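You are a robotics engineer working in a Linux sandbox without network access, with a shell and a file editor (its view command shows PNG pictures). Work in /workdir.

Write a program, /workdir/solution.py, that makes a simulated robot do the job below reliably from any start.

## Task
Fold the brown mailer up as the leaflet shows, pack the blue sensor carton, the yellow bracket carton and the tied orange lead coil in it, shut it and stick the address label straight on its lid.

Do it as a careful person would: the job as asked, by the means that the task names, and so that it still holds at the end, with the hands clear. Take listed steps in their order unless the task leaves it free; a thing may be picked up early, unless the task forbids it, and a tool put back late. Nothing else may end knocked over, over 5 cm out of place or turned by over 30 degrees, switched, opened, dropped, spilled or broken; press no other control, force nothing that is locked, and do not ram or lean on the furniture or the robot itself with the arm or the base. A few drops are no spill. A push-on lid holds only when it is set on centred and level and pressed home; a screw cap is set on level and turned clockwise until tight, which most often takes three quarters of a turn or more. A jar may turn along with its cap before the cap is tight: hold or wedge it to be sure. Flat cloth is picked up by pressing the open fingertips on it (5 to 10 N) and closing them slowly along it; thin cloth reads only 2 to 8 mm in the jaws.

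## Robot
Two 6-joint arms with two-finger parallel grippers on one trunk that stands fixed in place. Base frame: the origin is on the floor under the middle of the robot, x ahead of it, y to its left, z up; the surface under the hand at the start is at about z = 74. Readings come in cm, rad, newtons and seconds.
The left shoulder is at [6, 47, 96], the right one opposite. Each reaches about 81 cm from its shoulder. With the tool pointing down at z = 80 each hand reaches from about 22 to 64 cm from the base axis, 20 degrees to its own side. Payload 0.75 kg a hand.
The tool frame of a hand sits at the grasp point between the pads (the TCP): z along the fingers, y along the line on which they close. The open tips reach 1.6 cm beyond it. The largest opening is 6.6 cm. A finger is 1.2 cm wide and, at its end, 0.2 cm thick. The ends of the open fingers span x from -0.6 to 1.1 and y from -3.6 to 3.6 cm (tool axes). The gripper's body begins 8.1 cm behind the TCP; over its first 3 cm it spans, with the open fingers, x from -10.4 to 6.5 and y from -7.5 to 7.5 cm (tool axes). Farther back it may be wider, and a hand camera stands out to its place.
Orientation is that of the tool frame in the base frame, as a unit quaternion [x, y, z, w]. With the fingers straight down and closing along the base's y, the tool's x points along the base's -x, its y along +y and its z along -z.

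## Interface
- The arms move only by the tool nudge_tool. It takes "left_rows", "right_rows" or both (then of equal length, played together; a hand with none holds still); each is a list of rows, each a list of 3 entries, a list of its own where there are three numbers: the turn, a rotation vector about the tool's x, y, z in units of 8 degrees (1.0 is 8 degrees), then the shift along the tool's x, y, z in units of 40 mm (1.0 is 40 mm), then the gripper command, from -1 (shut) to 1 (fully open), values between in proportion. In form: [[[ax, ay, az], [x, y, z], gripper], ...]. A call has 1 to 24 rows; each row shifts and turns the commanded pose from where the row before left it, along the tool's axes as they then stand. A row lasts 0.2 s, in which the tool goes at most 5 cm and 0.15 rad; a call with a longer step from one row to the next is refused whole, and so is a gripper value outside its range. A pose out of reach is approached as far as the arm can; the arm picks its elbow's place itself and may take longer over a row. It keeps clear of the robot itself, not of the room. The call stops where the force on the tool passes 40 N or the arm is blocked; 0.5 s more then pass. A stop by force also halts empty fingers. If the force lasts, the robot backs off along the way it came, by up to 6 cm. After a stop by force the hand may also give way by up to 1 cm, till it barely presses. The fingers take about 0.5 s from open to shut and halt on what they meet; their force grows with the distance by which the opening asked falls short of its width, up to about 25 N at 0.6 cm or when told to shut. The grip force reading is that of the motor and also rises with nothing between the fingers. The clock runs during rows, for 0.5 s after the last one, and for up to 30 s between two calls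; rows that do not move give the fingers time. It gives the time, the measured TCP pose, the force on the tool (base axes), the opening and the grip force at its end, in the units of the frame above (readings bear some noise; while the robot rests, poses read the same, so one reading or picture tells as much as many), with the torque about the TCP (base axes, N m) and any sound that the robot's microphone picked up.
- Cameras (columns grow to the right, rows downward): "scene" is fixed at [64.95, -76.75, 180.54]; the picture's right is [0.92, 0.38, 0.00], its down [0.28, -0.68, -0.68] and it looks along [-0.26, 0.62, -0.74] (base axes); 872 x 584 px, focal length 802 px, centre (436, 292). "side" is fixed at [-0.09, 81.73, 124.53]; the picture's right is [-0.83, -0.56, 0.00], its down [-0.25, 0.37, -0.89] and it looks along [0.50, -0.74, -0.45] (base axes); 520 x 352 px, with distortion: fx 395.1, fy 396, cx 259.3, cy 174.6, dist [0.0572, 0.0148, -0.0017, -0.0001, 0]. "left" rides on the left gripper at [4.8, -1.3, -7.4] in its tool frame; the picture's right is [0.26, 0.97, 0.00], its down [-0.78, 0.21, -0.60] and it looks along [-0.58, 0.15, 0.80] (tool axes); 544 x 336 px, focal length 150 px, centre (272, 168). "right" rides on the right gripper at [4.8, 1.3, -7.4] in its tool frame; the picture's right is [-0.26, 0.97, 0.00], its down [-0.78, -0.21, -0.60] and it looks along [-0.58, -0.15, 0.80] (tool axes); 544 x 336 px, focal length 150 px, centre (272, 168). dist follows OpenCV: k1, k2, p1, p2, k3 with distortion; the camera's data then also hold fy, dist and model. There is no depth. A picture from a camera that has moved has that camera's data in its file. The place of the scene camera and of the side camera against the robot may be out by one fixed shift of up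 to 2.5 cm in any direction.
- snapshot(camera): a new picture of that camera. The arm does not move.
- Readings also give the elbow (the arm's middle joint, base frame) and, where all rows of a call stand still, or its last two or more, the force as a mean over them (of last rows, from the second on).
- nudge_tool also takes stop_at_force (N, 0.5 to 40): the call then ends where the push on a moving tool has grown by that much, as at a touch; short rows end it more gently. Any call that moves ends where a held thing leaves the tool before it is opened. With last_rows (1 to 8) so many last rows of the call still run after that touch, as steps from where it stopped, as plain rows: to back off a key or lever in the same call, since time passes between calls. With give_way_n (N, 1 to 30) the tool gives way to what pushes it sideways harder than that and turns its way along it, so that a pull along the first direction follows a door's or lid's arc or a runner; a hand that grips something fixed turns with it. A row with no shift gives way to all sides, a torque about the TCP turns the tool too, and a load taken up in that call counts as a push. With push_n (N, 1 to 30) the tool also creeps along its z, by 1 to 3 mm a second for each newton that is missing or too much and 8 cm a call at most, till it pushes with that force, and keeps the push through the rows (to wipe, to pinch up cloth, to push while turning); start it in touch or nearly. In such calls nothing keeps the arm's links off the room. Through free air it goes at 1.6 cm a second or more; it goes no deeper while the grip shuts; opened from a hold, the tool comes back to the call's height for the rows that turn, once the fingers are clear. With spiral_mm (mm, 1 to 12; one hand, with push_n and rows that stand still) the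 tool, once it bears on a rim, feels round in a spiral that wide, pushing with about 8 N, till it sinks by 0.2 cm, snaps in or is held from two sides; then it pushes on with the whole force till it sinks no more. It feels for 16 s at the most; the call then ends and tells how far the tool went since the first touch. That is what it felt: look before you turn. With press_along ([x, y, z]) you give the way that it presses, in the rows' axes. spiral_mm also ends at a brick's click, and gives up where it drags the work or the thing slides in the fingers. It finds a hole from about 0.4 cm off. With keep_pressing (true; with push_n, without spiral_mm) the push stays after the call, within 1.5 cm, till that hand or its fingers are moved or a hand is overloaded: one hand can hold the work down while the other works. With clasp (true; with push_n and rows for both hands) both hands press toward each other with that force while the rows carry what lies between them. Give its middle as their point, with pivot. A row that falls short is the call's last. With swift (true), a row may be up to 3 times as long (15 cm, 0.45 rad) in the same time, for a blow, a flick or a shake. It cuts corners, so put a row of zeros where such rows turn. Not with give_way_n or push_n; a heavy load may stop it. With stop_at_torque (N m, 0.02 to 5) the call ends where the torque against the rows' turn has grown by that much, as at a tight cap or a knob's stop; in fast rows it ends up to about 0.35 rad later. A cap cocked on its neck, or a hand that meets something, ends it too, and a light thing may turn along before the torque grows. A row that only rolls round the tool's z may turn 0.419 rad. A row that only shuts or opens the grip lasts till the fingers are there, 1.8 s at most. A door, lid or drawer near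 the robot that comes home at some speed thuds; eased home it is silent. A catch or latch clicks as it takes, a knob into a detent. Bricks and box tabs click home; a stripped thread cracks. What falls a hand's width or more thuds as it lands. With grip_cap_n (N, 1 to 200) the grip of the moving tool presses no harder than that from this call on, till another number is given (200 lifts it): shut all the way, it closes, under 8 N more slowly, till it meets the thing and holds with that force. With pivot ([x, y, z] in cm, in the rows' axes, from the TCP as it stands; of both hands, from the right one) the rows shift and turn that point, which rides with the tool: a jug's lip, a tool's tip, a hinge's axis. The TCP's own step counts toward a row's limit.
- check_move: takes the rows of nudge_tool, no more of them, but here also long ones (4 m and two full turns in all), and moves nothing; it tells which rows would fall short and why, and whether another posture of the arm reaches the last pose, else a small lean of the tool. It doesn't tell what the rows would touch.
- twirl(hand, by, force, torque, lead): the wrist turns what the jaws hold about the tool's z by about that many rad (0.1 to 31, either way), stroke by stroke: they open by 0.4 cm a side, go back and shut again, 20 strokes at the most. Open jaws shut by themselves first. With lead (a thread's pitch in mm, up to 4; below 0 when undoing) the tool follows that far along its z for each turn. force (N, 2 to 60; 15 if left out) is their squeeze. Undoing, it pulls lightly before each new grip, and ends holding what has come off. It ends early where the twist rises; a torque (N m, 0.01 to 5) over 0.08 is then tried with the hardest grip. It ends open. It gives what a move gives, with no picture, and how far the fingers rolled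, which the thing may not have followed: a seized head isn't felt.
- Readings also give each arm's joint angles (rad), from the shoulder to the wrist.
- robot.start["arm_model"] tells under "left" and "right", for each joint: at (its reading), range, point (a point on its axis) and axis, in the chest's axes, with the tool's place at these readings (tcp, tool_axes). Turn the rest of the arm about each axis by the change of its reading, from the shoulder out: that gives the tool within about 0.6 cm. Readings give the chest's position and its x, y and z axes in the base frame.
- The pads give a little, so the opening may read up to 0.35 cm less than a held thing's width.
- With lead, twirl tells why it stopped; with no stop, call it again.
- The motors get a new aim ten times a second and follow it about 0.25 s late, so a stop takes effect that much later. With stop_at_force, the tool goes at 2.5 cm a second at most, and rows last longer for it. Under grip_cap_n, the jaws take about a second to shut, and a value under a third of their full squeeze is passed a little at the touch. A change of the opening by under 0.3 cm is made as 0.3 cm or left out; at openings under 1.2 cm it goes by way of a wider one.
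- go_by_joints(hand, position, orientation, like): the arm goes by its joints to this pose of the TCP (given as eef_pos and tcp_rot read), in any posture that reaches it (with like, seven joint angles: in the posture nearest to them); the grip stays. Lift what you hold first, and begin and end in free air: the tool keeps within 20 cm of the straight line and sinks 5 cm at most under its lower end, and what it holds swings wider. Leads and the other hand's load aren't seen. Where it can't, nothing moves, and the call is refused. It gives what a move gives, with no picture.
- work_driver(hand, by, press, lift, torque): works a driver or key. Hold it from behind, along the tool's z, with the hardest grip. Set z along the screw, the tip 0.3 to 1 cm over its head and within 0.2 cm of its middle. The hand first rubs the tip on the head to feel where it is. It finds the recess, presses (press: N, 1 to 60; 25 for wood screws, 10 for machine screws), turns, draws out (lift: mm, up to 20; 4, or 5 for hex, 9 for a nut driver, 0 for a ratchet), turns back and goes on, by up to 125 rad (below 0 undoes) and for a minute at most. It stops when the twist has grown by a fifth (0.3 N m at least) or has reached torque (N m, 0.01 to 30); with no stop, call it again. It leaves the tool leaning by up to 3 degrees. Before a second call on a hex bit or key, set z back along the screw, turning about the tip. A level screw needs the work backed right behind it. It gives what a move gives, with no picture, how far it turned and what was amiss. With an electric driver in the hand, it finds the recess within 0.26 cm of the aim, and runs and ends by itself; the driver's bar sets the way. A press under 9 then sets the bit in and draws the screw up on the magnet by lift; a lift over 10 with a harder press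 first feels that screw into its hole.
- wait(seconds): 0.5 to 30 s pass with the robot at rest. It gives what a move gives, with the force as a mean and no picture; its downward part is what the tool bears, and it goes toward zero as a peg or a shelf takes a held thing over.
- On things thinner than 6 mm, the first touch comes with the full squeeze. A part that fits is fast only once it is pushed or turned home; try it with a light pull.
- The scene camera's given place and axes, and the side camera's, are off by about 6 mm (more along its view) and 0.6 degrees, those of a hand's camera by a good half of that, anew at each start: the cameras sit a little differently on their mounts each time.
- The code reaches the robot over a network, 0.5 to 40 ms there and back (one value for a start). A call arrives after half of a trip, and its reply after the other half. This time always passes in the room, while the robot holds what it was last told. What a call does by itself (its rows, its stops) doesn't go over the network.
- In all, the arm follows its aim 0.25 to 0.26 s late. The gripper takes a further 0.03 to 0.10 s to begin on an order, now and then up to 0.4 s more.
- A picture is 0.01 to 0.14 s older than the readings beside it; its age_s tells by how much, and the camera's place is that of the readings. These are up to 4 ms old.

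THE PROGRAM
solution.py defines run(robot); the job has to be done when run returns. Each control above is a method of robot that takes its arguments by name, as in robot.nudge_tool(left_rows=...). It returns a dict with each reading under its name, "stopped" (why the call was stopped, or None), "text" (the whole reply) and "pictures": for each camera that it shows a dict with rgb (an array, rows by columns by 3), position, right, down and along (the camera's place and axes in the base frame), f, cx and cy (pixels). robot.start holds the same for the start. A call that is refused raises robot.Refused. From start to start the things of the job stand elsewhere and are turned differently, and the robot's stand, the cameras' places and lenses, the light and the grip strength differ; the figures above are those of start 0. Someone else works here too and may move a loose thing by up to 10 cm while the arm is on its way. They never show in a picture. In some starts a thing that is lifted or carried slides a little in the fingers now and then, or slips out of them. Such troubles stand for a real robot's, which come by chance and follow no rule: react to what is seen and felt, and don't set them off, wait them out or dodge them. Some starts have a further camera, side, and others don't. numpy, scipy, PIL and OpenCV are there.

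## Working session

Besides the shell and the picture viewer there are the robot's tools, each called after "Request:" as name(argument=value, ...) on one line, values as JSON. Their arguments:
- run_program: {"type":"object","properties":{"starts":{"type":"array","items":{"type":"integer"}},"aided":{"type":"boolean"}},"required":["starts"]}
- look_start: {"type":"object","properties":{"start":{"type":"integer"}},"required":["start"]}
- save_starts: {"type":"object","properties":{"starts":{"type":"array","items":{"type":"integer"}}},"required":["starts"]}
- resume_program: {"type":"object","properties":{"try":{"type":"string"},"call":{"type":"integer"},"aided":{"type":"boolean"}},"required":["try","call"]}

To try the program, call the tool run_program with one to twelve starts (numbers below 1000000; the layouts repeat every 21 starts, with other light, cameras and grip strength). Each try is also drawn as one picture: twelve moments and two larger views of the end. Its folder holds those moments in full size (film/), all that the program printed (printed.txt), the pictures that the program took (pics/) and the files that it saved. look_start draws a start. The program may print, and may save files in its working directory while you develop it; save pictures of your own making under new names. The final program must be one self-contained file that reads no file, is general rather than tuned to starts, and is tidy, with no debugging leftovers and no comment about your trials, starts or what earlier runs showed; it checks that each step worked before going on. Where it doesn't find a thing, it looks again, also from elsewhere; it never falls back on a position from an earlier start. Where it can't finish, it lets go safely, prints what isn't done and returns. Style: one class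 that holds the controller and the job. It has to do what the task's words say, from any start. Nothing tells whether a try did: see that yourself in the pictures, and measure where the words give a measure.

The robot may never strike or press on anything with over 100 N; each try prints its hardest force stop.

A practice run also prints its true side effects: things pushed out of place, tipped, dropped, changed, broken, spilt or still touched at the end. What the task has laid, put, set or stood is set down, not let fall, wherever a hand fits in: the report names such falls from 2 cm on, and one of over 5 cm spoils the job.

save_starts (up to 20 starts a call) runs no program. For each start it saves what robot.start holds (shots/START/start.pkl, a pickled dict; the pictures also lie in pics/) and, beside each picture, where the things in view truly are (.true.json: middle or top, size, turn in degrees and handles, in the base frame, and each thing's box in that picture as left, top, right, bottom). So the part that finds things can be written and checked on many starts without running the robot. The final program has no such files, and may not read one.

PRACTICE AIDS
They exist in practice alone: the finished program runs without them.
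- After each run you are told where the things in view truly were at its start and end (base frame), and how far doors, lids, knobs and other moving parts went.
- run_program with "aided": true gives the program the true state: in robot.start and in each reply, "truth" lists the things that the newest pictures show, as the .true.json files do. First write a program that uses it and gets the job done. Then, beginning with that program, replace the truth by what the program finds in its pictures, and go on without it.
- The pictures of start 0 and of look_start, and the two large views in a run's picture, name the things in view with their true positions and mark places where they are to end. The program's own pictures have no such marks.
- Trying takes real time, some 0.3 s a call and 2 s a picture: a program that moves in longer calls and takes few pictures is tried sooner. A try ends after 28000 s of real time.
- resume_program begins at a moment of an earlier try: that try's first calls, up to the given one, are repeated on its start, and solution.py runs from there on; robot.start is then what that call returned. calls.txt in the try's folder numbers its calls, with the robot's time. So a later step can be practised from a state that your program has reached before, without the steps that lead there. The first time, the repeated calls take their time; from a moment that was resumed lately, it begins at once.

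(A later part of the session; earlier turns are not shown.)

Request:
run_program(starts=[33,37,32,36,39,40,41,21,22,23], aided=true)

```text
start 33: the program ran to its end; ended at 845 s after 457 calls; force stops 0; side effects: none; picture: runs/081_start33/film.png
truly, at the start (base frame, cm): brown mailer middle [39.0, -11.4, 74.1], turned -95.0 degrees; blue sensor carton middle [34.3, 25.0, 74.9], turned -61.0 degrees; brown mailer inside top [39.4, -11.4, 74.3], turned -95.0 degrees; yellow bracket carton middle [45.3, 24.0, 74.9], turned -11.0 degrees; tied orange lead coil middle [59.4, 20.6, 74.8], turned -65.0 degrees; address label middle [50.2, -33.3, 81.5], turned -85.0 degrees; brown mailer right front ear middle [29.6, -22.1, 74.1], turned to -0.0 degrees (shut 90.0, open 0.0); brown mailer front wall middle [30.5, -10.7, 74.1], turned to 0.0 degrees (shut 90.0, open 0.0); brown mailer left inner wall middle [40.5, 7.2, 74.1], turned to 0.0 degrees (shut 90.0, open 0.0); brown mailer right outer wall middle [37.9, -23.6, 74.1], turned to -0.0 degrees (shut 90.0, open 0.0); brown mailer left wall top middle [40.3, 4.0, 74.1], turned to 0.0 degrees (shut 90.0, open 0.0); brown mailer left front ear middle [31.5, 0.7, 74.1], turned to -0.0 degrees (shut 90.0, open 0.0); brown mailer right wall top middle [37.7, -26.8, 74.1], turned to 0.0 degrees (shut 90.0, open 0.0); brown mailer left outer wall middle [40.0, 0.8, 74.1], turned to -0.0 degrees (shut 90.0, open 0.0); brown mailer right inner wall middle [37.4, -30.0, 74.1], turned to 0.0 degrees (shut 90.0, open 0.0); brown mailer right back ear middle [46.4, -23.6, 74.1], turned to 0.0 degrees (shut 90.0, open 0.0)
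truly, at the end (base frame, cm): brown mailer middle [41.4, 3.5, 74.1], turned -94.0 degrees; blue sensor carton middle [42.3, 9.3, 75.2], turned -6.0 degrees; brown mailer inside top [41.8, 3.4, 74.3], turned -94.0 degrees; yellow bracket carton middle [42.9, 4.3, 75.2], turned 174.0 degrees; tied orange lead coil middle [39.6, -1.4, 75.1], turned -5.0 degrees; address label middle [41.9, 1.1, 79.9], turned -95.0 degrees; brown mailer left wall top middle [42.1, 12.4, 80.0], turned to 80.4 degrees (shut 90.0, open 0.0); brown mailer right wall top middle [40.7, -5.5, 79.9], turned to 90.9 degrees (shut 90.0, open 0.0); brown mailer left front ear middle [38.9, 12.7, 76.9], turned to 89.5 degrees (shut 90.0, open 0.0); brown mailer right front ear middle [37.5, -5.3, 76.9], turned to 89.5 degrees (shut 90.0, open 0.0); brown mailer right outer wall middle [40.7, -5.9, 77.1], turned to 89.5 degrees (shut 90.0, open 0.0); brown mailer left outer wall middle [42.1, 12.8, 77.1], turned to 89.6 degrees (shut 90.0, open 0.0); brown mailer left inner wall middle [42.1, 12.1, 77.2], turned to 98.8 degrees (shut 90.0, open 0.0); brown mailer left lid wing middle [42.1, 11.7, 77.6], turned to 88.9 degrees (shut 90.0, open 0.0); brown mailer right lid wing middle [40.8, -4.8, 77.6], turned to 88.9 degrees (shut 90.0, open 0.0); brown mailer right inner wall middle [40.7, -5.2, 77.1], turned to 88.4 degrees (shut 90.0, open 0.0)
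truly, parts that move: brown mailer right front ear turns from 90 (shut) to 0 (open) degrees: -0 at the start, -31 to 145.7 on the way, 89.5 at the end; brown mailer front wall turns from 90 (shut) to 0 (open) degrees: 0 at the start, 0 to 90.3 on the way, 89.4 at the end; brown mailer left inner wall turns from 90 (shut) to 0 (open) degrees: 0 at the start, 0 to 110.4 on the way, 98.8 at the end; brown mailer right outer wall turns from 90 (shut) to 0 (open) degrees: -0 at the start, -6.7 to 90.4 on the way, 89.5 at the end; brown mailer left wall top turns from 90 (shut) to 0 (open) degrees: 0 at the start, -0.5 to 98.8 on the way, 80.4 at the end; brown mailer left front ear turns from 90 (shut) to 0 (open) degrees: -0 at the start, -40.4 to 154.4 on the way, 89.5 at the end; brown mailer right wall top turns from 90 (shut) to 0 (open) degrees: 0 at the start, -0.3 to 99.8 on the way, 90.9 at the end; brown mailer left outer wall turns from 90 (shut) to 0 (open) degrees: -0 at the start, -0 to 90.4 on the way, 89.6 at the end

start 37: the program ran to its end; ended at 879 s after 486 calls; force stops 0; side effects: none; picture: runs/081_start37/film.png
truly, at the start (base frame, cm): brown mailer middle [38.9, -1.1, 74.1], turned -164.0 degrees; blue sensor carton middle [40.3, 22.1, 74.9], turned 158.0 degrees; brown mailer inside top [39.0, -1.5, 74.3], turned -164.0 degrees; yellow bracket carton middle [55.7, 27.4, 74.9], turned 52.0 degrees; tied orange lead coil middle [71.6, 29.4, 74.8], turned -39.0 degrees; address label middle [38.4, -39.5, 81.5], turned -104.0 degrees; brown mailer right outer wall middle [27.1, -4.4, 74.1], turned to -0.0 degrees (shut 90.0, open 0.0); brown mailer right wall top middle [24.0, -5.3, 74.1], turned to -0.0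 degrees (shut 90.0, open 0.0); brown mailer right back ear middle [30.1, -12.3, 74.1], turned to 0.0 degrees (shut 90.0, open 0.0); brown mailer right inner wall middle [20.9, -6.2, 74.1], turned to -0.0 degrees (shut 90.0, open 0.0); brown mailer left front ear middle [47.6, 10.2, 74.1], turned to -0.0 degrees (shut 90.0, open 0.0); brown mailer right front ear middle [25.5, 3.9, 74.1], turned to -0.0 degrees (shut 90.0, open 0.0); brown mailer back wall middle [41.2, -9.3, 74.1], turned to -0.0 degrees (shut 90.0, open 0.0); brown mailer right lid wing middle [33.6, -20.3, 74.1], turned to 0.0 degrees (shut 90.0, open 0.0); brown mailer front wall middle [36.5, 7.1, 74.1], turned to 0.0 degrees (shut 90.0, open 0.0); brown mailer lid middle [43.5, -17.4, 74.1], turned to -0.0 degrees (shut 90.0, open 0.0)
truly, at the end (base frame, cm): brown mailer middle [41.0, 4.1, 74.1], turned -92.0 degrees; blue sensor carton middle [41.7, 9.5, 75.2], turned -3.0 degrees; brown mailer inside top [41.4, 4.1, 74.3], turned -92.0 degrees; yellow bracket carton middle [42.5, 4.6, 75.2], turned 178.0 degrees; tied orange lead coil middle [40.2, -0.6, 75.1], turned -5.0 degrees; address label middle [41.2, 1.8, 79.9], turned -93.0 degrees; brown mailer left wall top middle [41.3, 13.1, 80.0], turned to 80.4 degrees (shut 90.0, open 0.0); brown mailer right wall top middle [40.7, -4.9, 79.9], turned to 94.0 degrees (shut 90.0, open 0.0); brown mailer left front ear middle [38.1, 13.2, 76.9], turned to 89.5 degrees (shut 90.0, open 0.0); brown mailer left outer wall middle [41.3, 13.4, 77.1], turned to 89.6 degrees (shut 90.0, open 0.0); brown mailer left lid wing middle [41.3, 12.3, 77.6], turned to 88.9 degrees (shut 90.0, open 0.0); brown mailer left inner wall middle [41.3, 12.7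, 77.2], turned to 98.8 degrees (shut 90.0, open 0.0); brown mailer right front ear middle [37.5, -4.8, 76.9], turned to 89.5 degrees (shut 90.0, open 0.0); brown mailer right outer wall middle [40.7, -5.3, 77.1], turned to 89.5 degrees (shut 90.0, open 0.0); brown mailer right lid wing middle [40.8, -4.1, 77.6], turned to 88.9 degrees (shut 90.0, open 0.0); brown mailer left back ear middle [44.4, 13.0, 76.9], turned to 89.5 degrees (shut 90.0, open 0.0)
truly, parts that move: brown mailer right outer wall turns from 90 (shut) to 0 (open) degrees: -0 at the start, -5.2 to 90.4 on the way, 89.5 at the end; brown mailer right wall top turns from 90 (shut) to 0 (open) degrees: -0 at the start, -0.2 to 99.2 on the way, 94 at the end; brown mailer right back ear turns from 90 (shut) to 0 (open) degrees: 0 at the start, -62 to 144.5 on the way, 89.5 at the end; brown mailer right inner wall turns from 90 (shut) to 0 (open) degrees: -0 at the start, -0 to 110.5 on the way, 85.3 at the end; brown mailer left front ear turns from 90 (shut) to 0 (open) degrees: -0 at the start, -38 to 154.9 on the way, 89.5 at the end; brown mailer right front ear turns from 90 (shut) to 0 (open) degrees: -0 at the start, -27.8 to 155.8 on the way, 89.5 at the end; brown mailer back wall turns from 90 (shut) to 0 (open) degrees: -0 at the start, -0 to 157.4 on the way, 91.1 at the end; brown mailer right lid wing turns from 90 (shut) to 0 (open) degrees: 0 at the start, 0 to 97 on the way, 88.9 at the end

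start 32: the program ran to its end; ended at 854 s after 474 calls; force stops 0; side effects: none; picture: runs/081_start32/film.png
truly, at the start (base frame, cm): brown mailer middle [39.1, 7.8, 74.1], turned 148.0 degrees; blue sensor carton middle [56.7, 39.7, 74.9], turned -117.0 degrees; brown mailer inside top [38.9, 7.4, 74.3], turned 148.0 degrees; yellow bracket carton middle [44.1, 42.9, 74.9], turned -64.0 degrees; tied orange lead coil middle [38.3, 30.0, 74.8], turned -44.0 degrees; address label middle [42.8, -32.4, 81.5], turned -125.0 degrees; brown mailer lid middle [30.2, -6.7, 74.1], turned to -0.0 degrees (shut 90.0, open 0.0); brown mailer back wall middle [34.6, 0.5, 74.1], turned to -0.0 degrees (shut 90.0, open 0.0); brown mailer right lid wing middle [21.4, -1.3, 74.1], turned to 0.0 degrees (shut 90.0, open 0.0); brown mailer right front ear middle [33.7, 21.0, 74.1], turned to -0.0 degrees (shut 90.0, open 0.0); brown mailer tuck flap middle [26.0, -13.5, 74.1], turned to -0.0 degrees (shut 90.0, open 0.0); brown mailer right back ear middle [24.9, 6.6, 74.1], turned to 0.0 degrees (shut 90.0, open 0.0); brown mailer left lid wing middle [38.9, -12.1, 74.1], turned to 0.0 degrees (shut 90.0, open 0.0); brown mailer front wall middle [43.6, 15.0, 74.1], turned to 0.0 degrees (shut 90.0, open 0.0); brown mailer left back ear middle [44.5, -5.4, 74.1], turned to 0.0 degrees (shut 90.0, open 0.0); brown mailer right outer wall middle [28.7, 14.2, 74.1], turned to -0.0 degrees (shut 90.0, open 0.0)
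truly, at the end (base frame, cm): brown mailer middle [40.7, 3.7, 74.1], turned -91.0 degrees; blue sensor carton middle [41.6, 9.4, 75.2], turned 178.0 degrees; brown mailer inside top [41.1, 3.7, 74.3], turned -91.0 degrees; yellow bracket carton middle [42.3, 4.6, 75.2], turned -2.0 degrees; tied orange lead coil middle [39.6, -0.9, 75.1], turned 94.0 degrees; address label middle [41.2, 1.6, 79.9], turned -93.0 degrees; brown mailer left wall top middle [40.9, 12.7, 80.0], turned to 81.4 degrees (shut 90.0, open 0.0); brown mailer left front ear middle [37.7, 12.8, 76.9], turned to 89.5 degrees (shut 90.0, open 0.0); brown mailer right wall top middle [40.4, -5.3, 79.9], turned to 93.3 degrees (shut 90.0, open 0.0); brown mailer left outer wall middle [40.9, 13.1, 77.1], turned to 89.6 degrees (shut 90.0, open 0.0); brown mailer left lid wing middle [40.9, 12.0, 77.6], turned to 88.9 degrees (shut 90.0, open 0.0); brown mailer left inner wall middle [40.9, 12.4, 77.2], turned to 97.8 degrees (shut 90.0, open 0.0); label feeder middle [46.4, -34.9, 77.7], turned -125.0 degrees; brown mailer right front ear middle [37.2, -5.2, 76.9], turned to 89.5 degrees (shut 90.0, open 0.0); brown mailer right outer wall middle [40.4, -5.6, 77.1], turned to 89.5 degrees (shut 90.0, open 0.0); brown mailer left back ear middle [44.0, 12.6, 76.9], turned to 89.5 degrees (shut 90.0, open 0.0)
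truly, parts that move: brown mailer lid turns from 90 (shut) to 0 (open) degrees: -0 at the start, -0.4 to 91.5 on the way, 91.5 at the end; brown mailer back wall turns from 90 (shut) to 0 (open) degrees: -0 at the start, -0 to 160.9 on the way, 90.9 at the end; brown mailer right lid wing turns from 90 (shut) to 0 (open) degrees: 0 at the start, 0 to 96 on the way, 88.9 at the end; brown mailer right front ear turns from 90 (shut) to 0 (open) degrees: -0 at the start, -39.3 to 153.6 on the way, 89.5 at the end; brown mailer tuck flap turns from 90 (shut) to 0 (open) degrees: -0 at the start, -0.3 to 112.5 on the way, 88 at the end; brown mailer right back ear turns from 90 (shut) to 0 (open) degrees: 0 at the start, -74 to 145.9 on the way, 89.5 at the end; brown mailer left lid wing turns from 90 (shut) to 0 (open) degrees: 0 at the start, -0.3 to 93.8 on the way, 88.9 at the end; brown mailer front wall turns from 90 (shut) to 0 (open) degrees: 0 at the start, 0 to 151 on the way, 89.4 at the end

start 36: the program ran to its end; ended at 906 s after 505 calls; force stops 0; side effects: none; picture: runs/081_start36/film.png
truly, at the start (base frame, cm): brown mailer middle [31.0, 4.3, 74.1], turned -69.0 degrees; blue sensor carton middle [32.7, 34.2, 74.9], turned -121.0 degrees; brown mailer inside top [31.4, 4.5, 74.3], turned -69.0 degrees; yellow bracket carton middle [51.8, 28.0, 74.9], turned 145.0 degrees; tied orange lead coil middle [43.7, 48.5, 74.8], turned 16.0 degrees; address label middle [33.6, -33.0, 81.5], turned -97.0 degrees; brown mailer left lid wing middle [43.1, 20.2, 74.1], turned to 0.0 degrees (shut 90.0, open 0.0); brown mailer right front ear middle [27.3, -9.4, 74.1], turned to -0.0 degrees (shut 90.0, open 0.0); brown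 mailer right outer wall middle [35.4, -7.1, 74.1], turned to -0.0 degrees (shut 90.0, open 0.0); brown mailer left back ear middle [34.7, 18.1, 74.1], turned to 0.0 degrees (shut 90.0, open 0.0); brown mailer front wall middle [23.0, 1.2, 74.1], turned to 0.0 degrees (shut 90.0, open 0.0); brown mailer right wall top middle [36.6, -10.1, 74.1], turned to 0.0 degrees (shut 90.0, open 0.0); brown mailer right inner wall middle [37.8, -13.0, 74.1], turned to 0.0 degrees (shut 90.0, open 0.0); brown mailer right back ear middle [43.0, -3.3, 74.1], turned to 0.0 degrees (shut 90.0, open 0.0); brown mailer left inner wall middle [24.2, 21.7, 74.1], turned to 0.0 degrees (shut 90.0, open 0.0); brown mailer back wall middle [39.0, 7.5, 74.1], turned to -0.0 degrees (shut 90.0, open 0.0)
truly, at the end (base frame, cm): brown mailer middle [40.1, 5.1, 74.1], turned -89.0 degrees; blue sensor carton middle [40.3, 10.8, 75.2], turned 3.0 degrees; brown mailer inside top [40.5, 5.1, 74.3], turned -89.0 degrees; yellow bracket carton middle [41.7, 5.9, 75.2], turned -178.0 degrees; tied orange lead coil middle [38.8, -0.1, 75.1], turned -27.0 degrees; address label middle [40.5, 3.3, 79.9], turned -90.0 degrees; label feeder middle [37.9, -33.5, 77.7], turned -97.0 degrees; brown mailer left wall top middle [39.9, 14.1, 80.0], turned to 81.8 degrees (shut 90.0, open 0.0); brown mailer right wall top middle [40.4, -3.9, 79.9], turned to 92.5 degrees (shut 90.0, open 0.0); brown mailer left outer wall middle [39.9, 14.5, 77.1], turned to 89.6 degrees (shut 90.0, open 0.0); brown mailer left lid wing middle [40.0, 13.4, 77.6], turned to 88.9 degrees (shut 90.0, open 0.0); brown mailer left inner wall middle [39.9, 13.8, 77.2], turned to 97.4 degrees (shut 90.0, open 0.0); brown mailer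 right front ear middle [37.2, -4.0, 76.9], turned to 89.5 degrees (shut 90.0, open 0.0); brown mailer left back ear middle [43.0, 14.2, 76.9], turned to 89.5 degrees (shut 90.0, open 0.0); brown mailer right outer wall middle [40.4, -4.2, 77.1], turned to 89.5 degrees (shut 90.0, open 0.0); brown mailer right lid wing middle [40.4, -3.1, 77.6], turned to 88.9 degrees (shut 90.0, open 0.0)
truly, parts that move: brown mailer left lid wing turns from 90 (shut) to 0 (open) degrees: 0 at the start, 0 to 93.5 on the way, 88.9 at the end; brown mailer right front ear turns from 90 (shut) to 0 (open) degrees: -0 at the start, -36.9 to 146 on the way, 89.5 at the end; brown mailer right outer wall turns from 90 (shut) to 0 (open) degrees: -0 at the start, -7.6 to 90.4 on the way, 89.5 at the end; brown mailer left back ear turns from 90 (shut) to 0 (open) degrees: 0 at the start, -73.1 to 145.3 on the way, 89.5 at the end; brown mailer front wall turns from 90 (shut) to 0 (open) degrees: 0 at the start, 0 to 150.4 on the way, 89.3 at the end; brown mailer right wall top turns from 90 (shut) to 0 (open) degrees: 0 at the start, -0.2 to 98.2 on the way, 92.5 at the end; brown mailer right inner wall turns from 90 (shut) to 0 (open) degrees: 0 at the start, -0.1 to 109.6 on the way, 86.8 at the end; brown mailer right back ear turns from 90 (shut) to 0 (open) degrees: 0 at the start, -75.1 to 148.2 on the way, 89.5 at the end

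start 39: the program ran to its end; ended at 892 s after 486 calls; force stops 0; side effects: none; picture: runs/081_start39/film.png
truly, at the start (base frame, cm): brown mailer middle [41.3, 7.2, 74.1], turned -176.0 degrees; blue sensor carton middle [42.3, 23.9, 74.9], turned 162.0 degrees; brown mailer inside top [41.4, 6.8, 74.3], turned -176.0 degrees; yellow bracket carton middle [27.0, 25.9, 74.9], turned -61.0 degrees; tied orange lead coil middle [44.5, 36.7, 74.8], turned -89.0 degrees; address label middle [36.6, -39.4, 81.5], turned -57.0 degrees; brown mailer right back ear middle [30.4, -2.0, 74.1], turned to 0.0 degrees (shut 90.0, open 0.0); brown mailer right lid wing middle [32.2, -10.5, 74.1], turned to 0.0 degrees (shut 90.0, open 0.0); brown mailer back wall middle [41.9, -1.4, 74.1], turned to -0.0 degrees (shut 90.0, open 0.0); brown mailer lid middle [42.5, -9.7, 74.1], turned to -0.0 degrees (shut 90.0, open 0.0); brown mailer right outer wall middle [29.1, 6.3, 74.1], turned to -0.0 degrees (shut 90.0, open 0.0); brown mailer right wall top middle [25.9, 6.1, 74.1], turned to -0.0 degrees (shut 90.0, open 0.0); brown mailer tuck flap middle [43.0, -17.7, 74.1], turned to -0.0 degrees (shut 90.0, open 0.0); brown mailer right inner wall middle [22.7, 5.9, 74.1], turned to -0.0 degrees (shut 90.0, open 0.0); brown mailer left lid wing middle [52.8, -9.1, 74.1], turned to 0.0 degrees (shut 90.0, open 0.0); brown mailer left back ear middle [53.3, -0.4, 74.1], turned to 0.0 degrees (shut 90.0, open 0.0)
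truly, at the end (base frame, cm): brown mailer middle [41.3, 3.6, 74.1], turned -89.0 degrees; blue sensor carton middle [41.9, 9.0, 75.2], turned -180.0 degrees; brown mailer inside top [41.7, 3.6, 74.3], turned -89.0 degrees; yellow bracket carton middle [42.7, 4.4, 75.2], turned 0.0 degrees; tied orange lead coil middle [39.8, -1.4, 75.1], turned -16.0 degrees; address label middle [41.5, 1.6, 79.9], turned -90.0 degrees; brown mailer left wall top middle [41.1, 12.6, 80.0], turned to 82.2 degrees (shut 90.0, open 0.0); brown mailer right wall top middle [41.4, -5.4, 79.9], turned to 93.8 degrees (shut 90.0, open 0.0); label feeder middle [39.9, -37.1, 77.7], turned -59.0 degrees; brown mailer left front ear middle [38.0, 12.6, 76.9], turned to 89.5 degrees (shut 90.0, open 0.0); brown mailer right front ear middle [38.2, -5.5, 76.9], turned to 89.5 degrees (shut 90.0, open 0.0); brown mailer left outer wall middle [41.1, 12.9, 77.1], turned to 89.6 degrees (shut 90.0, open 0.0); brown mailer left lid wing middle [41.2, 11.8, 77.6], turned to 88.9 degrees (shut 90.0, open 0.0); brown mailer left inner wall middle [41.2, 12.2, 77.2], turned to 97.0 degrees (shut 90.0, open 0.0); brown mailer right outer wall middle [41.4, -5.8, 77.1], turned to 89.5 degrees (shut 90.0, open 0.0); brown mailer right lid wing middle [41.5, -4.6, 77.6], turned to 88.9 degrees (shut 90.0, open 0.0)
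truly, parts that move: brown mailer right back ear turns from 90 (shut) to 0 (open) degrees: 0 at the start, -73.4 to 147 on the way, 89.5 at the end; brown mailer right lid wing turns from 90 (shut) to 0 (open) degrees: 0 at the start, -0.1 to 101.9 on the way, 88.9 at the end; brown mailer back wall turns from 90 (shut) to 0 (open) degrees: -0 at the start, -0 to 160.8 on the way, 91 at the end; brown mailer lid turns from 90 (shut) to 0 (open) degrees: -0 at the start, -1.5 to 91.4 on the way, 91.4 at the end; brown mailer right outer wall turns from 90 (shut) to 0 (open) degrees: -0 at the start, -4.4 to 90.3 on the way, 89.5 at the end; brown mailer right wall top turns from 90 (shut) to 0 (open) degrees: -0 at the start, -0.4 to 99.2 on the way, 93.8 at the end; brown mailer tuck flap turns from 90 (shut) to 0 (open) degrees: -0 at the start, -0 to 109.9 on the way, 88.1 at the end; brown mailer right inner wall turns from 90 (shut) to 0 (open) degrees: -0 at the start, -0 to 111.1 on the way, 85.5 at the end

start 40: the program ran to its end; ended at 882 s after 486 calls; force stops 0; side effects: none; picture: runs/081_start40/film.png
truly, at the start (base frame, cm): brown mailer middle [42.2, -5.2, 74.1], turned 49.0 degrees; blue sensor carton middle [68.8, 41.1, 74.9], turned 21.0 degrees; brown mailer inside top [41.9, -4.9, 74.3], turned 49.0 degrees; yellow bracket carton middle [67.5, 26.2, 74.9], turned -79.0 degrees; tied orange lead coil middle [46.2, 22.8, 74.8], turned -129.0 degrees; address label middle [42.8, -34.0, 81.5], turned -102.0 degrees; brown mailer right lid wing middle [36.1, 13.8, 74.1], turned to 0.0 degrees (shut 90.0, open 0.0); brown mailer left back ear middle [28.3, -8.3, 74.1], turned to 0.0 degrees (shut 90.0, open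 0.0); brown mailer left lid wing middle [22.6, -1.8, 74.1], turned to 0.0 degrees (shut 90.0, open 0.0); brown mailer right back ear middle [43.4, 9.0, 74.1], turned to 0.0 degrees (shut 90.0, open 0.0); brown mailer tuck flap middle [23.4, 11.2, 74.1], turned to -0.0 degrees (shut 90.0, open 0.0); brown mailer left outer wall middle [34.2, -14.4, 74.1], turned to -0.0 degrees (shut 90.0, open 0.0); brown mailer left wall top middle [32.1, -16.9, 74.1], turned to 0.0 degrees (shut 90.0, open 0.0); brown mailer back wall middle [35.8, 0.4, 74.1], turned to -0.0 degrees (shut 90.0, open 0.0); brown mailer lid middle [29.4, 5.9, 74.1], turned to -0.0 degrees (shut 90.0, open 0.0); brown mailer left inner wall middle [30.0, -19.3, 74.1], turned to 0.0 degrees (shut 90.0, open 0.0)
truly, at the end (base frame, cm): brown mailer middle [40.9, 5.8, 74.1], turned -90.0 degrees; blue sensor carton middle [41.4, 11.5, 75.2], turned -1.0 degrees; brown mailer inside top [41.3, 5.8, 74.3], turned -90.0 degrees; yellow bracket carton middle [42.1, 6.6, 75.2], turned 0.0 degrees; tied orange lead coil middle [38.9, 0.7, 75.1], turned -122.0 degrees; address label middle [41.3, 3.6, 79.9], turned -92.0 degrees; brown mailer left wall top middle [41.0, 14.8, 80.0], turned to 81.3 degrees (shut 90.0, open 0.0); brown mailer left front ear middle [37.8, 14.8, 76.9], turned to 89.5 degrees (shut 90.0, open 0.0); brown mailer left outer wall middle [41.0, 15.2, 77.1], turned to 89.6 degrees (shut 90.0, open 0.0); brown mailer left lid wing middle [41.0, 14.1, 77.6], turned to 88.9 degrees (shut 90.0, open 0.0); brown mailer left inner wall middle [41.0, 14.5, 77.2], turned to 97.9 degrees (shut 90.0, open 0.0); brown mailer left back ear middle [44.1, 14.8, 76.9], turned to 89.5 degrees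 (shut 90.0, open 0.0); brown mailer right wall top middle [40.9, -3.2, 79.9], turned to 92.5 degrees (shut 90.0, open 0.0); label feeder middle [47.0, -34.9, 77.7], turned -102.0 degrees; brown mailer right front ear middle [37.7, -3.2, 76.9], turned to 89.5 degrees (shut 90.0, open 0.0); brown mailer right outer wall middle [40.9, -3.5, 77.1], turned to 89.5 degrees (shut 90.0, open 0.0)
truly, parts that move: brown mailer right lid wing turns from 90 (shut) to 0 (open) degrees: 0 at the start, -0.5 to 97.3 on the way, 88.9 at the end; brown mailer left back ear turns from 90 (shut) to 0 (open) degrees: 0 at the start, -73.1 to 147.7 on the way, 89.5 at the end; brown mailer left lid wing turns from 90 (shut) to 0 (open) degrees: 0 at the start, 0 to 92.8 on the way, 88.9 at the end; brown mailer right back ear turns from 90 (shut) to 0 (open) degrees: 0 at the start, -75.6 to 147.7 on the way, 89.5 at the end; brown mailer tuck flap turns from 90 (shut) to 0 (open) degrees: -0 at the start, -0 to 110.8 on the way, 88.2 at the end; brown mailer left outer wall turns from 90 (shut) to 0 (open) degrees: -0 at the start, -0.1 to 90.4 on the way, 89.6 at the end; brown mailer left wall top turns from 90 (shut) to 0 (open) degrees: 0 at the start, -0.5 to 97.8 on the way, 81.3 at the end; brown mailer back wall turns from 90 (shut) to 0 (open) degrees: -0 at the start, -0 to 161.5 on the way, 91 at the end

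start 41: the program ran to its end; ended at 813 s after 442 calls; force stops 0; side effects: none; picture: runs/081_start41/film.png
truly, at the start (base frame, cm): brown mailer middle [31.3, 0.2, 74.1], turned -87.0 degrees; blue sensor carton middle [35.0, 38.4, 74.9], turned -115.0 degrees; brown mailer inside top [31.7, 0.3, 74.3], turned -87.0 degrees; yellow bracket carton middle [44.7, 23.5, 74.9], turned 130.0 degrees; tied orange lead coil middle [64.7, 34.0, 74.8], turned -112.0 degrees; address label middle [27.2, -33.1, 81.5], turned -118.0 degrees; brown mailer right outer wall middle [32.0, -12.0, 74.1], turned to -0.0 degrees (shut 90.0, open 0.0); brown mailer right front ear middle [23.5, -11.7, 74.1], turned to -0.0 degrees (shut 90.0, open 0.0); brown mailer front wall middle [22.8, -0.2, 74.1], turned to 0.0 degrees (shut 90.0, open 0.0); brown mailer right wall top middle [32.2, -15.2, 74.1], turned to 0.0 degrees (shut 90.0, open 0.0); brown mailer right inner wall middle [32.3, -18.4, 74.1], turned to 0.0 degrees (shut 90.0, open 0.0); brown mailer right back ear middle [40.3, -10.8, 74.1], turned to 0.0 degrees (shut 90.0, open 0.0); brown mailer back wall middle [39.8, 0.7, 74.1], turned to -0.0 degrees (shut 90.0, open 0.0); brown mailer left front ear middle [22.2, 11.2, 74.1], turned to -0.0 degrees (shut 90.0, open 0.0); brown mailer left outer wall middle [30.6, 12.5, 74.1], turned to -0.0 degrees (shut 90.0, open 0.0); brown mailer right lid wing middle [48.9, -9.1, 74.1], turned to 0.0 degrees (shut 90.0, open 0.0)
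truly, at the end (base frame, cm): brown mailer middle [40.6, 3.3, 74.1], turned -92.0 degrees; blue sensor carton middle [41.6, 8.9, 75.2], turned -2.0 degrees; brown mailer inside top [41.0, 3.2, 74.3], turned -92.0 degrees; yellow bracket carton middle [42.3, 3.9, 75.2], turned 178.0 degrees; tied orange lead coil middle [38.8, -2.1, 75.1], turned -62.0 degrees; address label middle [41.3, 0.8, 79.9], turned -93.0 degrees; label feeder middle [31.0, -35.1, 77.7], turned -118.0 degrees; brown mailer right wall top middle [40.2, -5.8, 79.9], turned to 93.0 degrees (shut 90.0, open 0.0); brown mailer left wall top middle [41.0, 12.3, 80.0], turned to 81.1 degrees (shut 90.0, open 0.0); brown mailer left front ear middle [37.8, 12.4, 76.9], turned to 89.5 degrees (shut 90.0, open 0.0); brown mailer right front ear middle [37.0, -5.6, 76.9], turned to 89.5 degrees (shut 90.0, open 0.0); brown mailer right outer wall middle [40.2, -6.1, 77.1], turned to 89.5 degrees (shut 90.0, open 0.0); brown mailer left outer wall middle [41.0, 12.6, 77.1], turned to 89.6 degrees (shut 90.0, open 0.0); brown mailer right lid wing middle [40.3, -5.0, 77.6], turned to 88.9 degrees (shut 90.0, open 0.0); brown mailer right inner wall middle [40.2, -5.4, 77.1], turned to 86.3 degrees (shut 90.0, open 0.0); brown mailer left inner wall middle [41.0, 11.9, 77.2], turned to 98.1 degrees (shut 90.0, open 0.0)
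truly, parts that move: brown mailer right outer wall turns from 90 (shut) to 0 (open) degrees: -0 at the start, -5.6 to 90.3 on the way, 89.5 at the end; brown mailer right front ear turns from 90 (shut) to 0 (open) degrees: -0 at the start, -34.7 to 150.9 on the way, 89.5 at the end; brown mailer front wall turns from 90 (shut) to 0 (open) degrees: 0 at the start, 0 to 149.9 on the way, 89.4 at the end; brown mailer right wall top turns from 90 (shut) to 0 (open) degrees: 0 at the start, -0.3 to 99.3 on the way, 93 at the end; brown mailer right inner wall turns from 90 (shut) to 0 (open) degrees: 0 at the start, 0 to 110.3 on the way, 86.3 at the end; brown mailer right back ear turns from 90 (shut) to 0 (open) degrees: 0 at the start, -73.7 to 147.7 on the way, 89.5 at the end; brown mailer back wall turns from 90 (shut) to 0 (open) degrees: -0 at the start, -0 to 160.8 on the way, 91 at the end; brown mailer left front ear turns from 90 (shut) to 0 (open) degrees: -0 at the start, -43.6 to 146.9 on the way, 89.5 at the end

start 21: the program ran to its end; ended at 833 s after 460 calls; force stops 1, the hardest at 40 N; side effects: none; picture: runs/081_start21/film.png
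truly, at the start (base frame, cm): brown mailer middle [39.3, -3.3, 74.1], turned 66.0 degrees; blue sensor carton middle [28.4, 40.9, 74.9], turned 141.0 degrees; brown mailer inside top [38.9, -3.1, 74.3], turned 66.0 degrees; yellow bracket carton middle [53.1, 37.7, 74.9], turned 143.0 degrees; tied orange lead coil middle [55.0, 24.0, 74.8], turned -75.0 degrees; address label middle [43.2, -31.8, 81.5], turned -99.0 degrees; brown mailer back wall middle [31.5, 0.2, 74.1], turned to -0.0 degrees (shut 90.0, open 0.0); brown mailer left back ear middle [26.9, -10.3, 74.1], turned to 0.0 degrees (shut 90.0, open 0.0); brown mailer lid middle [23.8, 3.6, 74.1], turned to -0.0 degrees (shut 90.0, open 0.0); brown mailer left lid wing middle [19.5, -5.8, 74.1], turned to 0.0 degrees (shut 90.0, open 0.0); brown mailer left outer wall middle [34.3, -14.5, 74.1], turned to -0.0 degrees (shut 90.0, open 0.0); brown mailer left wall top middle [33.0, -17.4, 74.1], turned to 0.0 degrees (shut 90.0, open 0.0); brown mailer right lid wing middle [27.9, 13.1, 74.1], turned to 0.0 degrees (shut 90.0, open 0.0); brown mailer tuck flap middle [16.5, 6.9, 74.1], turned to -0.0 degrees (shut 90.0, open 0.0); brown mailer right back ear middle [36.3, 10.6, 74.1], turned to 0.0 degrees (shut 90.0, open 0.0); brown mailer left inner wall middle [31.7, -20.3, 74.1], turned to 0.0 degrees (shut 90.0, open 0.0)
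truly, at the end (base frame, cm): brown mailer middle [39.4, 5.4, 74.1], turned -89.0 degrees; blue sensor carton middle [39.9, 10.8, 75.2], turned 0.0 degrees; brown mailer inside top [39.8, 5.4, 74.3], turned -89.0 degrees; yellow bracket carton middle [41.1, 6.4, 75.2], turned 177.0 degrees; tied orange lead coil middle [38.0, 0.7, 75.1], turned 13.0 degrees; address label middle [39.7, 3.1, 79.9], turned -92.0 degrees; brown mailer left wall top middle [39.3, 14.4, 80.0], turned to 80.5 degrees (shut 90.0, open 0.0); brown mailer left front ear middle [36.1, 14.4, 76.9], turned to 89.5 degrees (shut 90.0, open 0.0); brown mailer left outer wall middle [39.2, 14.8, 77.1], turned to 89.6 degrees (shut 90.0, open 0.0); brown mailer left lid wing middle [39.3, 13.7, 77.6], turned to 88.9 degrees (shut 90.0, open 0.0); brown mailer left inner wall middle [39.3, 14.1, 77.2], turned to 98.7 degrees (shut 90.0, open 0.0); brown mailer right wall top middle [39.5, -3.6, 79.9], turned to 93.1 degrees (shut 90.0, open 0.0); brown mailer left back ear middle [42.4, 14.5, 76.9], turned to 89.5 degrees (shut 90.0, open 0.0); label feeder middle [47.4, -32.4, 77.7], turned -99.0 degrees; brown mailer right front ear middle [36.3, -3.6, 76.9], turned to 89.5 degrees (shut 90.0, open 0.0); brown mailer right outer wall middle [39.5, -3.9, 77.1], turned to 89.5 degrees (shut 90.0, open 0.0)
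truly, parts that move: brown mailer back wall turns from 90 (shut) to 0 (open) degrees: -0 at the start, -0.1 to 160.8 on the way, 91 at the end; brown mailer left back ear turns from 90 (shut) to 0 (open) degrees: 0 at the start, -72 to 140.3 on the way, 89.5 at the end; brown mailer lid turns from 90 (shut) to 0 (open) degrees: -0 at the start, -0.5 to 91.4 on the way, 91.4 at the end; brown mailer left lid wing turns from 90 (shut) to 0 (open) degrees: 0 at the start, -0.3 to 92.9 on the way, 88.9 at the end; brown mailer left outer wall turns from 90 (shut) to 0 (open) degrees: -0 at the start, -0.1 to 90.3 on the way, 89.6 at the end; brown mailer left wall top turns from 90 (shut) to 0 (open) degrees: 0 at the start, -0.5 to 98.1 on the way, 80.5 at the end; brown mailer right lid wing turns from 90 (shut) to 0 (open) degrees: 0 at the start, 0 to 98.9 on the way, 88.9 at the end; brown mailer tuck flap turns from 90 (shut) to 0 (open) degrees: -0 at the start, -0 to 110.6 on the way, 88.1 at the end

start 22: the program ran to its end; ended at 643 s after 371 calls; force stops 0; side effects: none; picture: runs/081_start22/film.png
truly, at the start (base frame, cm): brown mailer middle [28.1, 6.6, 74.1], turned -120.0 degrees; blue sensor carton middle [40.8, 36.2, 74.9], turned 136.0 degrees; brown mailer inside top [28.5, 6.4, 74.3], turned -120.0 degrees; yellow bracket carton middle [44.4, 24.5, 74.9], turned 115.0 degrees; tied orange lead coil middle [56.7, 31.4, 74.8], turned 5.0 degrees; address label middle [41.4, -35.2, 81.5], turned -76.0 degrees; brown mailer left inner wall middle [37.4, 22.8, 74.1], turned to 0.0 degrees (shut 90.0, open 0.0); brown mailer left wall top middle [35.8, 20.0, 74.1], turned to 0.0 degrees (shut 90.0, open 0.0);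 brown mailer left outer wall middle [34.2, 17.2, 74.1], turned to -0.0 degrees (shut 90.0, open 0.0); brown mailer right back ear middle [29.7, -7.6, 74.1], turned to 0.0 degrees (shut 90.0, open 0.0); brown mailer right outer wall middle [22.0, -4.1, 74.1], turned to -0.0 degrees (shut 90.0, open 0.0); brown mailer left back ear middle [41.1, 12.4, 74.1], turned to 0.0 degrees (shut 90.0, open 0.0); brown mailer right wall top middle [20.4, -6.9, 74.1], turned to 0.0 degrees (shut 90.0, open 0.0); brown mailer right lid wing middle [37.8, -10.9, 74.1], turned to 0.0 degrees (shut 90.0, open 0.0); brown mailer right inner wall middle [18.8, -9.6, 74.1], turned to 0.0 degrees (shut 90.0, open 0.0); brown mailer back wall middle [35.5, 2.3, 74.1], turned to -0.0 degrees (shut 90.0, open 0.0)
truly, at the end (base frame, cm): brown mailer middle [39.9, 3.9, 74.1], turned -89.0 degrees; blue sensor carton middle [40.4, 9.3, 75.2], turned -180.0 degrees; brown mailer inside top [40.3, 3.9, 74.3], turned -89.0 degrees; yellow bracket carton middle [23.8, 49.4, 74.9], turned -109.0 degrees; tied orange lead coil middle [54.0, 49.0, 74.8], turned 123.0 degrees; address label middle [41.4, -35.2, 81.5], turned -76.0 degrees; brown mailer right lid wing middle [45.9, -6.3, 85.5], turned to 0.1 degrees (shut 90.0, open 0.0); brown mailer left lid wing middle [45.5, 14.3, 85.5], turned to 0.0 degrees (shut 90.0, open 0.0); brown mailer right wall top middle [40.0, -5.1, 80.0], turned to 80.5 degrees (shut 90.0, open 0.0); brown mailer right outer wall middle [40.0, -5.4, 77.1], turned to 89.6 degrees (shut 90.0, open 0.0); label feeder middle [45.6, -34.2, 77.7], turned -76.0 degrees; brown mailer right inner wall middle [40.0, -4.7, 77.2], turned to 98.7 degrees (shut 90.0, open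 0.0); brown mailer right back ear middle [43.2, -5.0, 76.9], turned to 89.5 degrees (shut 90.0, open 0.0); brown mailer tuck flap middle [45.8, 4.0, 93.5], turned to 0.0 degrees (shut 90.0, open 0.0); brown mailer lid middle [45.7, 4.0, 85.4], turned to -0.1 degrees (shut 90.0, open 0.0); brown mailer left wall top middle [39.7, 12.9, 80.0], turned to 80.7 degrees (shut 90.0, open 0.0)
truly, parts that move: brown mailer left inner wall turns from 90 (shut) to 0 (open) degrees: 0 at the start, 0 to 110.8 on the way, 98.5 at the end; brown mailer left wall top turns from 90 (shut) to 0 (open) degrees: 0 at the start, -0.5 to 99.2 on the way, 80.7 at the end; brown mailer left outer wall turns from 90 (shut) to 0 (open) degrees: -0 at the start, -0.9 to 90.4 on the way, 89.6 at the end; brown mailer right back ear turns from 90 (shut) to 0 (open) degrees: 0 at the start, -74.1 to 147.4 on the way, 89.5 at the end; brown mailer right outer wall turns from 90 (shut) to 0 (open) degrees: -0 at the start, -6.8 to 90.4 on the way, 89.6 at the end; brown mailer left back ear turns from 90 (shut) to 0 (open) degrees: 0 at the start, -72.6 to 150.4 on the way, 89.5 at the end; brown mailer right wall top turns from 90 (shut) to 0 (open) degrees: 0 at the start, -0.3 to 99.5 on the way, 80.5 at the end; brown mailer right lid wing turns from 90 (shut) to 0 (open) degrees: 0 at the start, 0 to 0.1 on the way, 0.1 at the end

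start 23: the program ran to its end; ended at 843 s after 470 calls; force stops 0; side effects: none; picture: runs/081_start23/film.png
truly, at the start (base frame, cm): brown mailer middle [28.4, -0.5, 74.1], turned -95.0 degrees; blue sensor carton middle [46.9, 26.8, 74.9], turned 80.0 degrees; brown mailer inside top [28.8, -0.5, 74.3], turned -95.0 degrees; yellow bracket carton middle [34.3, 39.0, 74.9], turned -135.0 degrees; tied orange lead coil middle [54.5, 24.2, 74.8], turned -119.0 degrees; address label middle [30.8, -34.5, 81.5], turned -102.0 degrees; brown mailer back wall middle [36.9, -1.2, 74.1], turned to -0.0 degrees (shut 90.0, open 0.0); brown mailer right back ear middle [35.7, -12.7, 74.1], turned to 0.0 degrees (shut 90.0, open 0.0); brown mailer right outer wall middle [27.3, -12.7, 74.1], turned to -0.0 degrees (shut 90.0, open 0.0); brown mailer left inner wall middle [30.1, 18.1, 74.1], turned to 0.0 degrees (shut 90.0, open 0.0); brown mailer lid middle [45.3, -2.0, 74.1], turned to -0.0 degrees (shut 90.0, open 0.0); brown mailer right lid wing middle [44.4, -12.3, 74.1], turned to 0.0 degrees (shut 90.0, open 0.0); brown mailer right wall top middle [27.0, -15.9, 74.1], turned to 0.0 degrees (shut 90.0, open 0.0); brown mailer left wall top middle [29.8, 15.0, 74.1], turned to 0.0 degrees (shut 90.0, open 0.0); brown mailer right inner wall middle [26.7, -19.1, 74.1], turned to 0.0 degrees (shut 90.0, open 0.0); brown mailer left back ear middle [37.8, 10.2, 74.1], turned to 0.0 degrees (shut 90.0, open 0.0)
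truly, at the end (base frame, cm): brown mailer middle [41.4, 5.3, 74.1], turned -89.0 degrees; blue sensor carton middle [41.7, 10.5, 75.2], turned -179.0 degrees; brown mailer inside top [41.8, 5.3, 74.3], turned -89.0 degrees; yellow bracket carton middle [42.4, 4.2, 75.2], turned -4.0 degrees; tied orange lead coil middle [40.3, 0.3, 76.1], turned -39.0 degrees; address label middle [41.8, 3.1, 79.9], turned -91.0 degrees; brown mailer left wall top middle [41.2, 14.3, 80.0], turned to 81.0 degrees (shut 90.0, open 0.0); label feeder middle [35.0, -35.5, 77.7], turned -102.0 degrees; brown mailer left front ear middle [38.0, 14.2, 76.9], turned to 89.5 degrees (shut 90.0, open 0.0); brown mailer left outer wall middle [41.2, 14.6, 77.1], turned to 89.6 degrees (shut 90.0, open 0.0); brown mailer left lid wing middle [41.3, 13.5, 77.6], turned to 88.9 degrees (shut 90.0, open 0.0); brown mailer left inner wall middle [41.2, 13.9, 77.2], turned to 98.2 degrees (shut 90.0, open 0.0); brown mailer right wall top middle [41.6, -3.8, 79.9], turned to 93.7 degrees (shut 90.0, open 0.0); brown mailer left back ear middle [44.3, 14.3, 76.9], turned to 89.5 degrees (shut 90.0, open 0.0); brown mailer right front ear middle [38.4, -3.8, 76.9], turned to 89.5 degrees (shut 90.0, open 0.0); brown mailer right outer wall middle [41.6, -4.1, 77.1], turned to 89.5 degrees (shut 90.0, open 0.0)
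truly, parts that move: brown mailer back wall turns from 90 (shut) to 0 (open) degrees: -0 at the start, -0.1 to 161.2 on the way, 90.9 at the end; brown mailer right back ear turns from 90 (shut) to 0 (open) degrees: 0 at the start, -74.8 to 144.4 on the way, 89.5 at the end; brown mailer right outer wall turns from 90 (shut) to 0 (open) degrees: -0 at the start, -8.5 to 90.5 on the way, 89.5 at the end; brown mailer left inner wall turns from 90 (shut) to 0 (open) degrees: 0 at the start, 0 to 110.8 on the way, 98.2 at the end; brown mailer lid turns from 90 (shut) to 0 (open) degrees: -0 at the start, -1 to 91.5 on the way, 91.5 at the end; brown mailer right lid wing turns from 90 (shut) to 0 (open) degrees: 0 at the start, 0 to 94.8 on the way, 88.9 at the end; brown mailer right wall top turns from 90 (shut) to 0 (open) degrees: 0 at the start, -0.3 to 99.5 on the way, 93.7 at the end; brown mailer left wall top turns from 90 (shut) to 0 (open) degrees: 0 at the start, -0.5 to 99.1 on the way, 81 at the end
```

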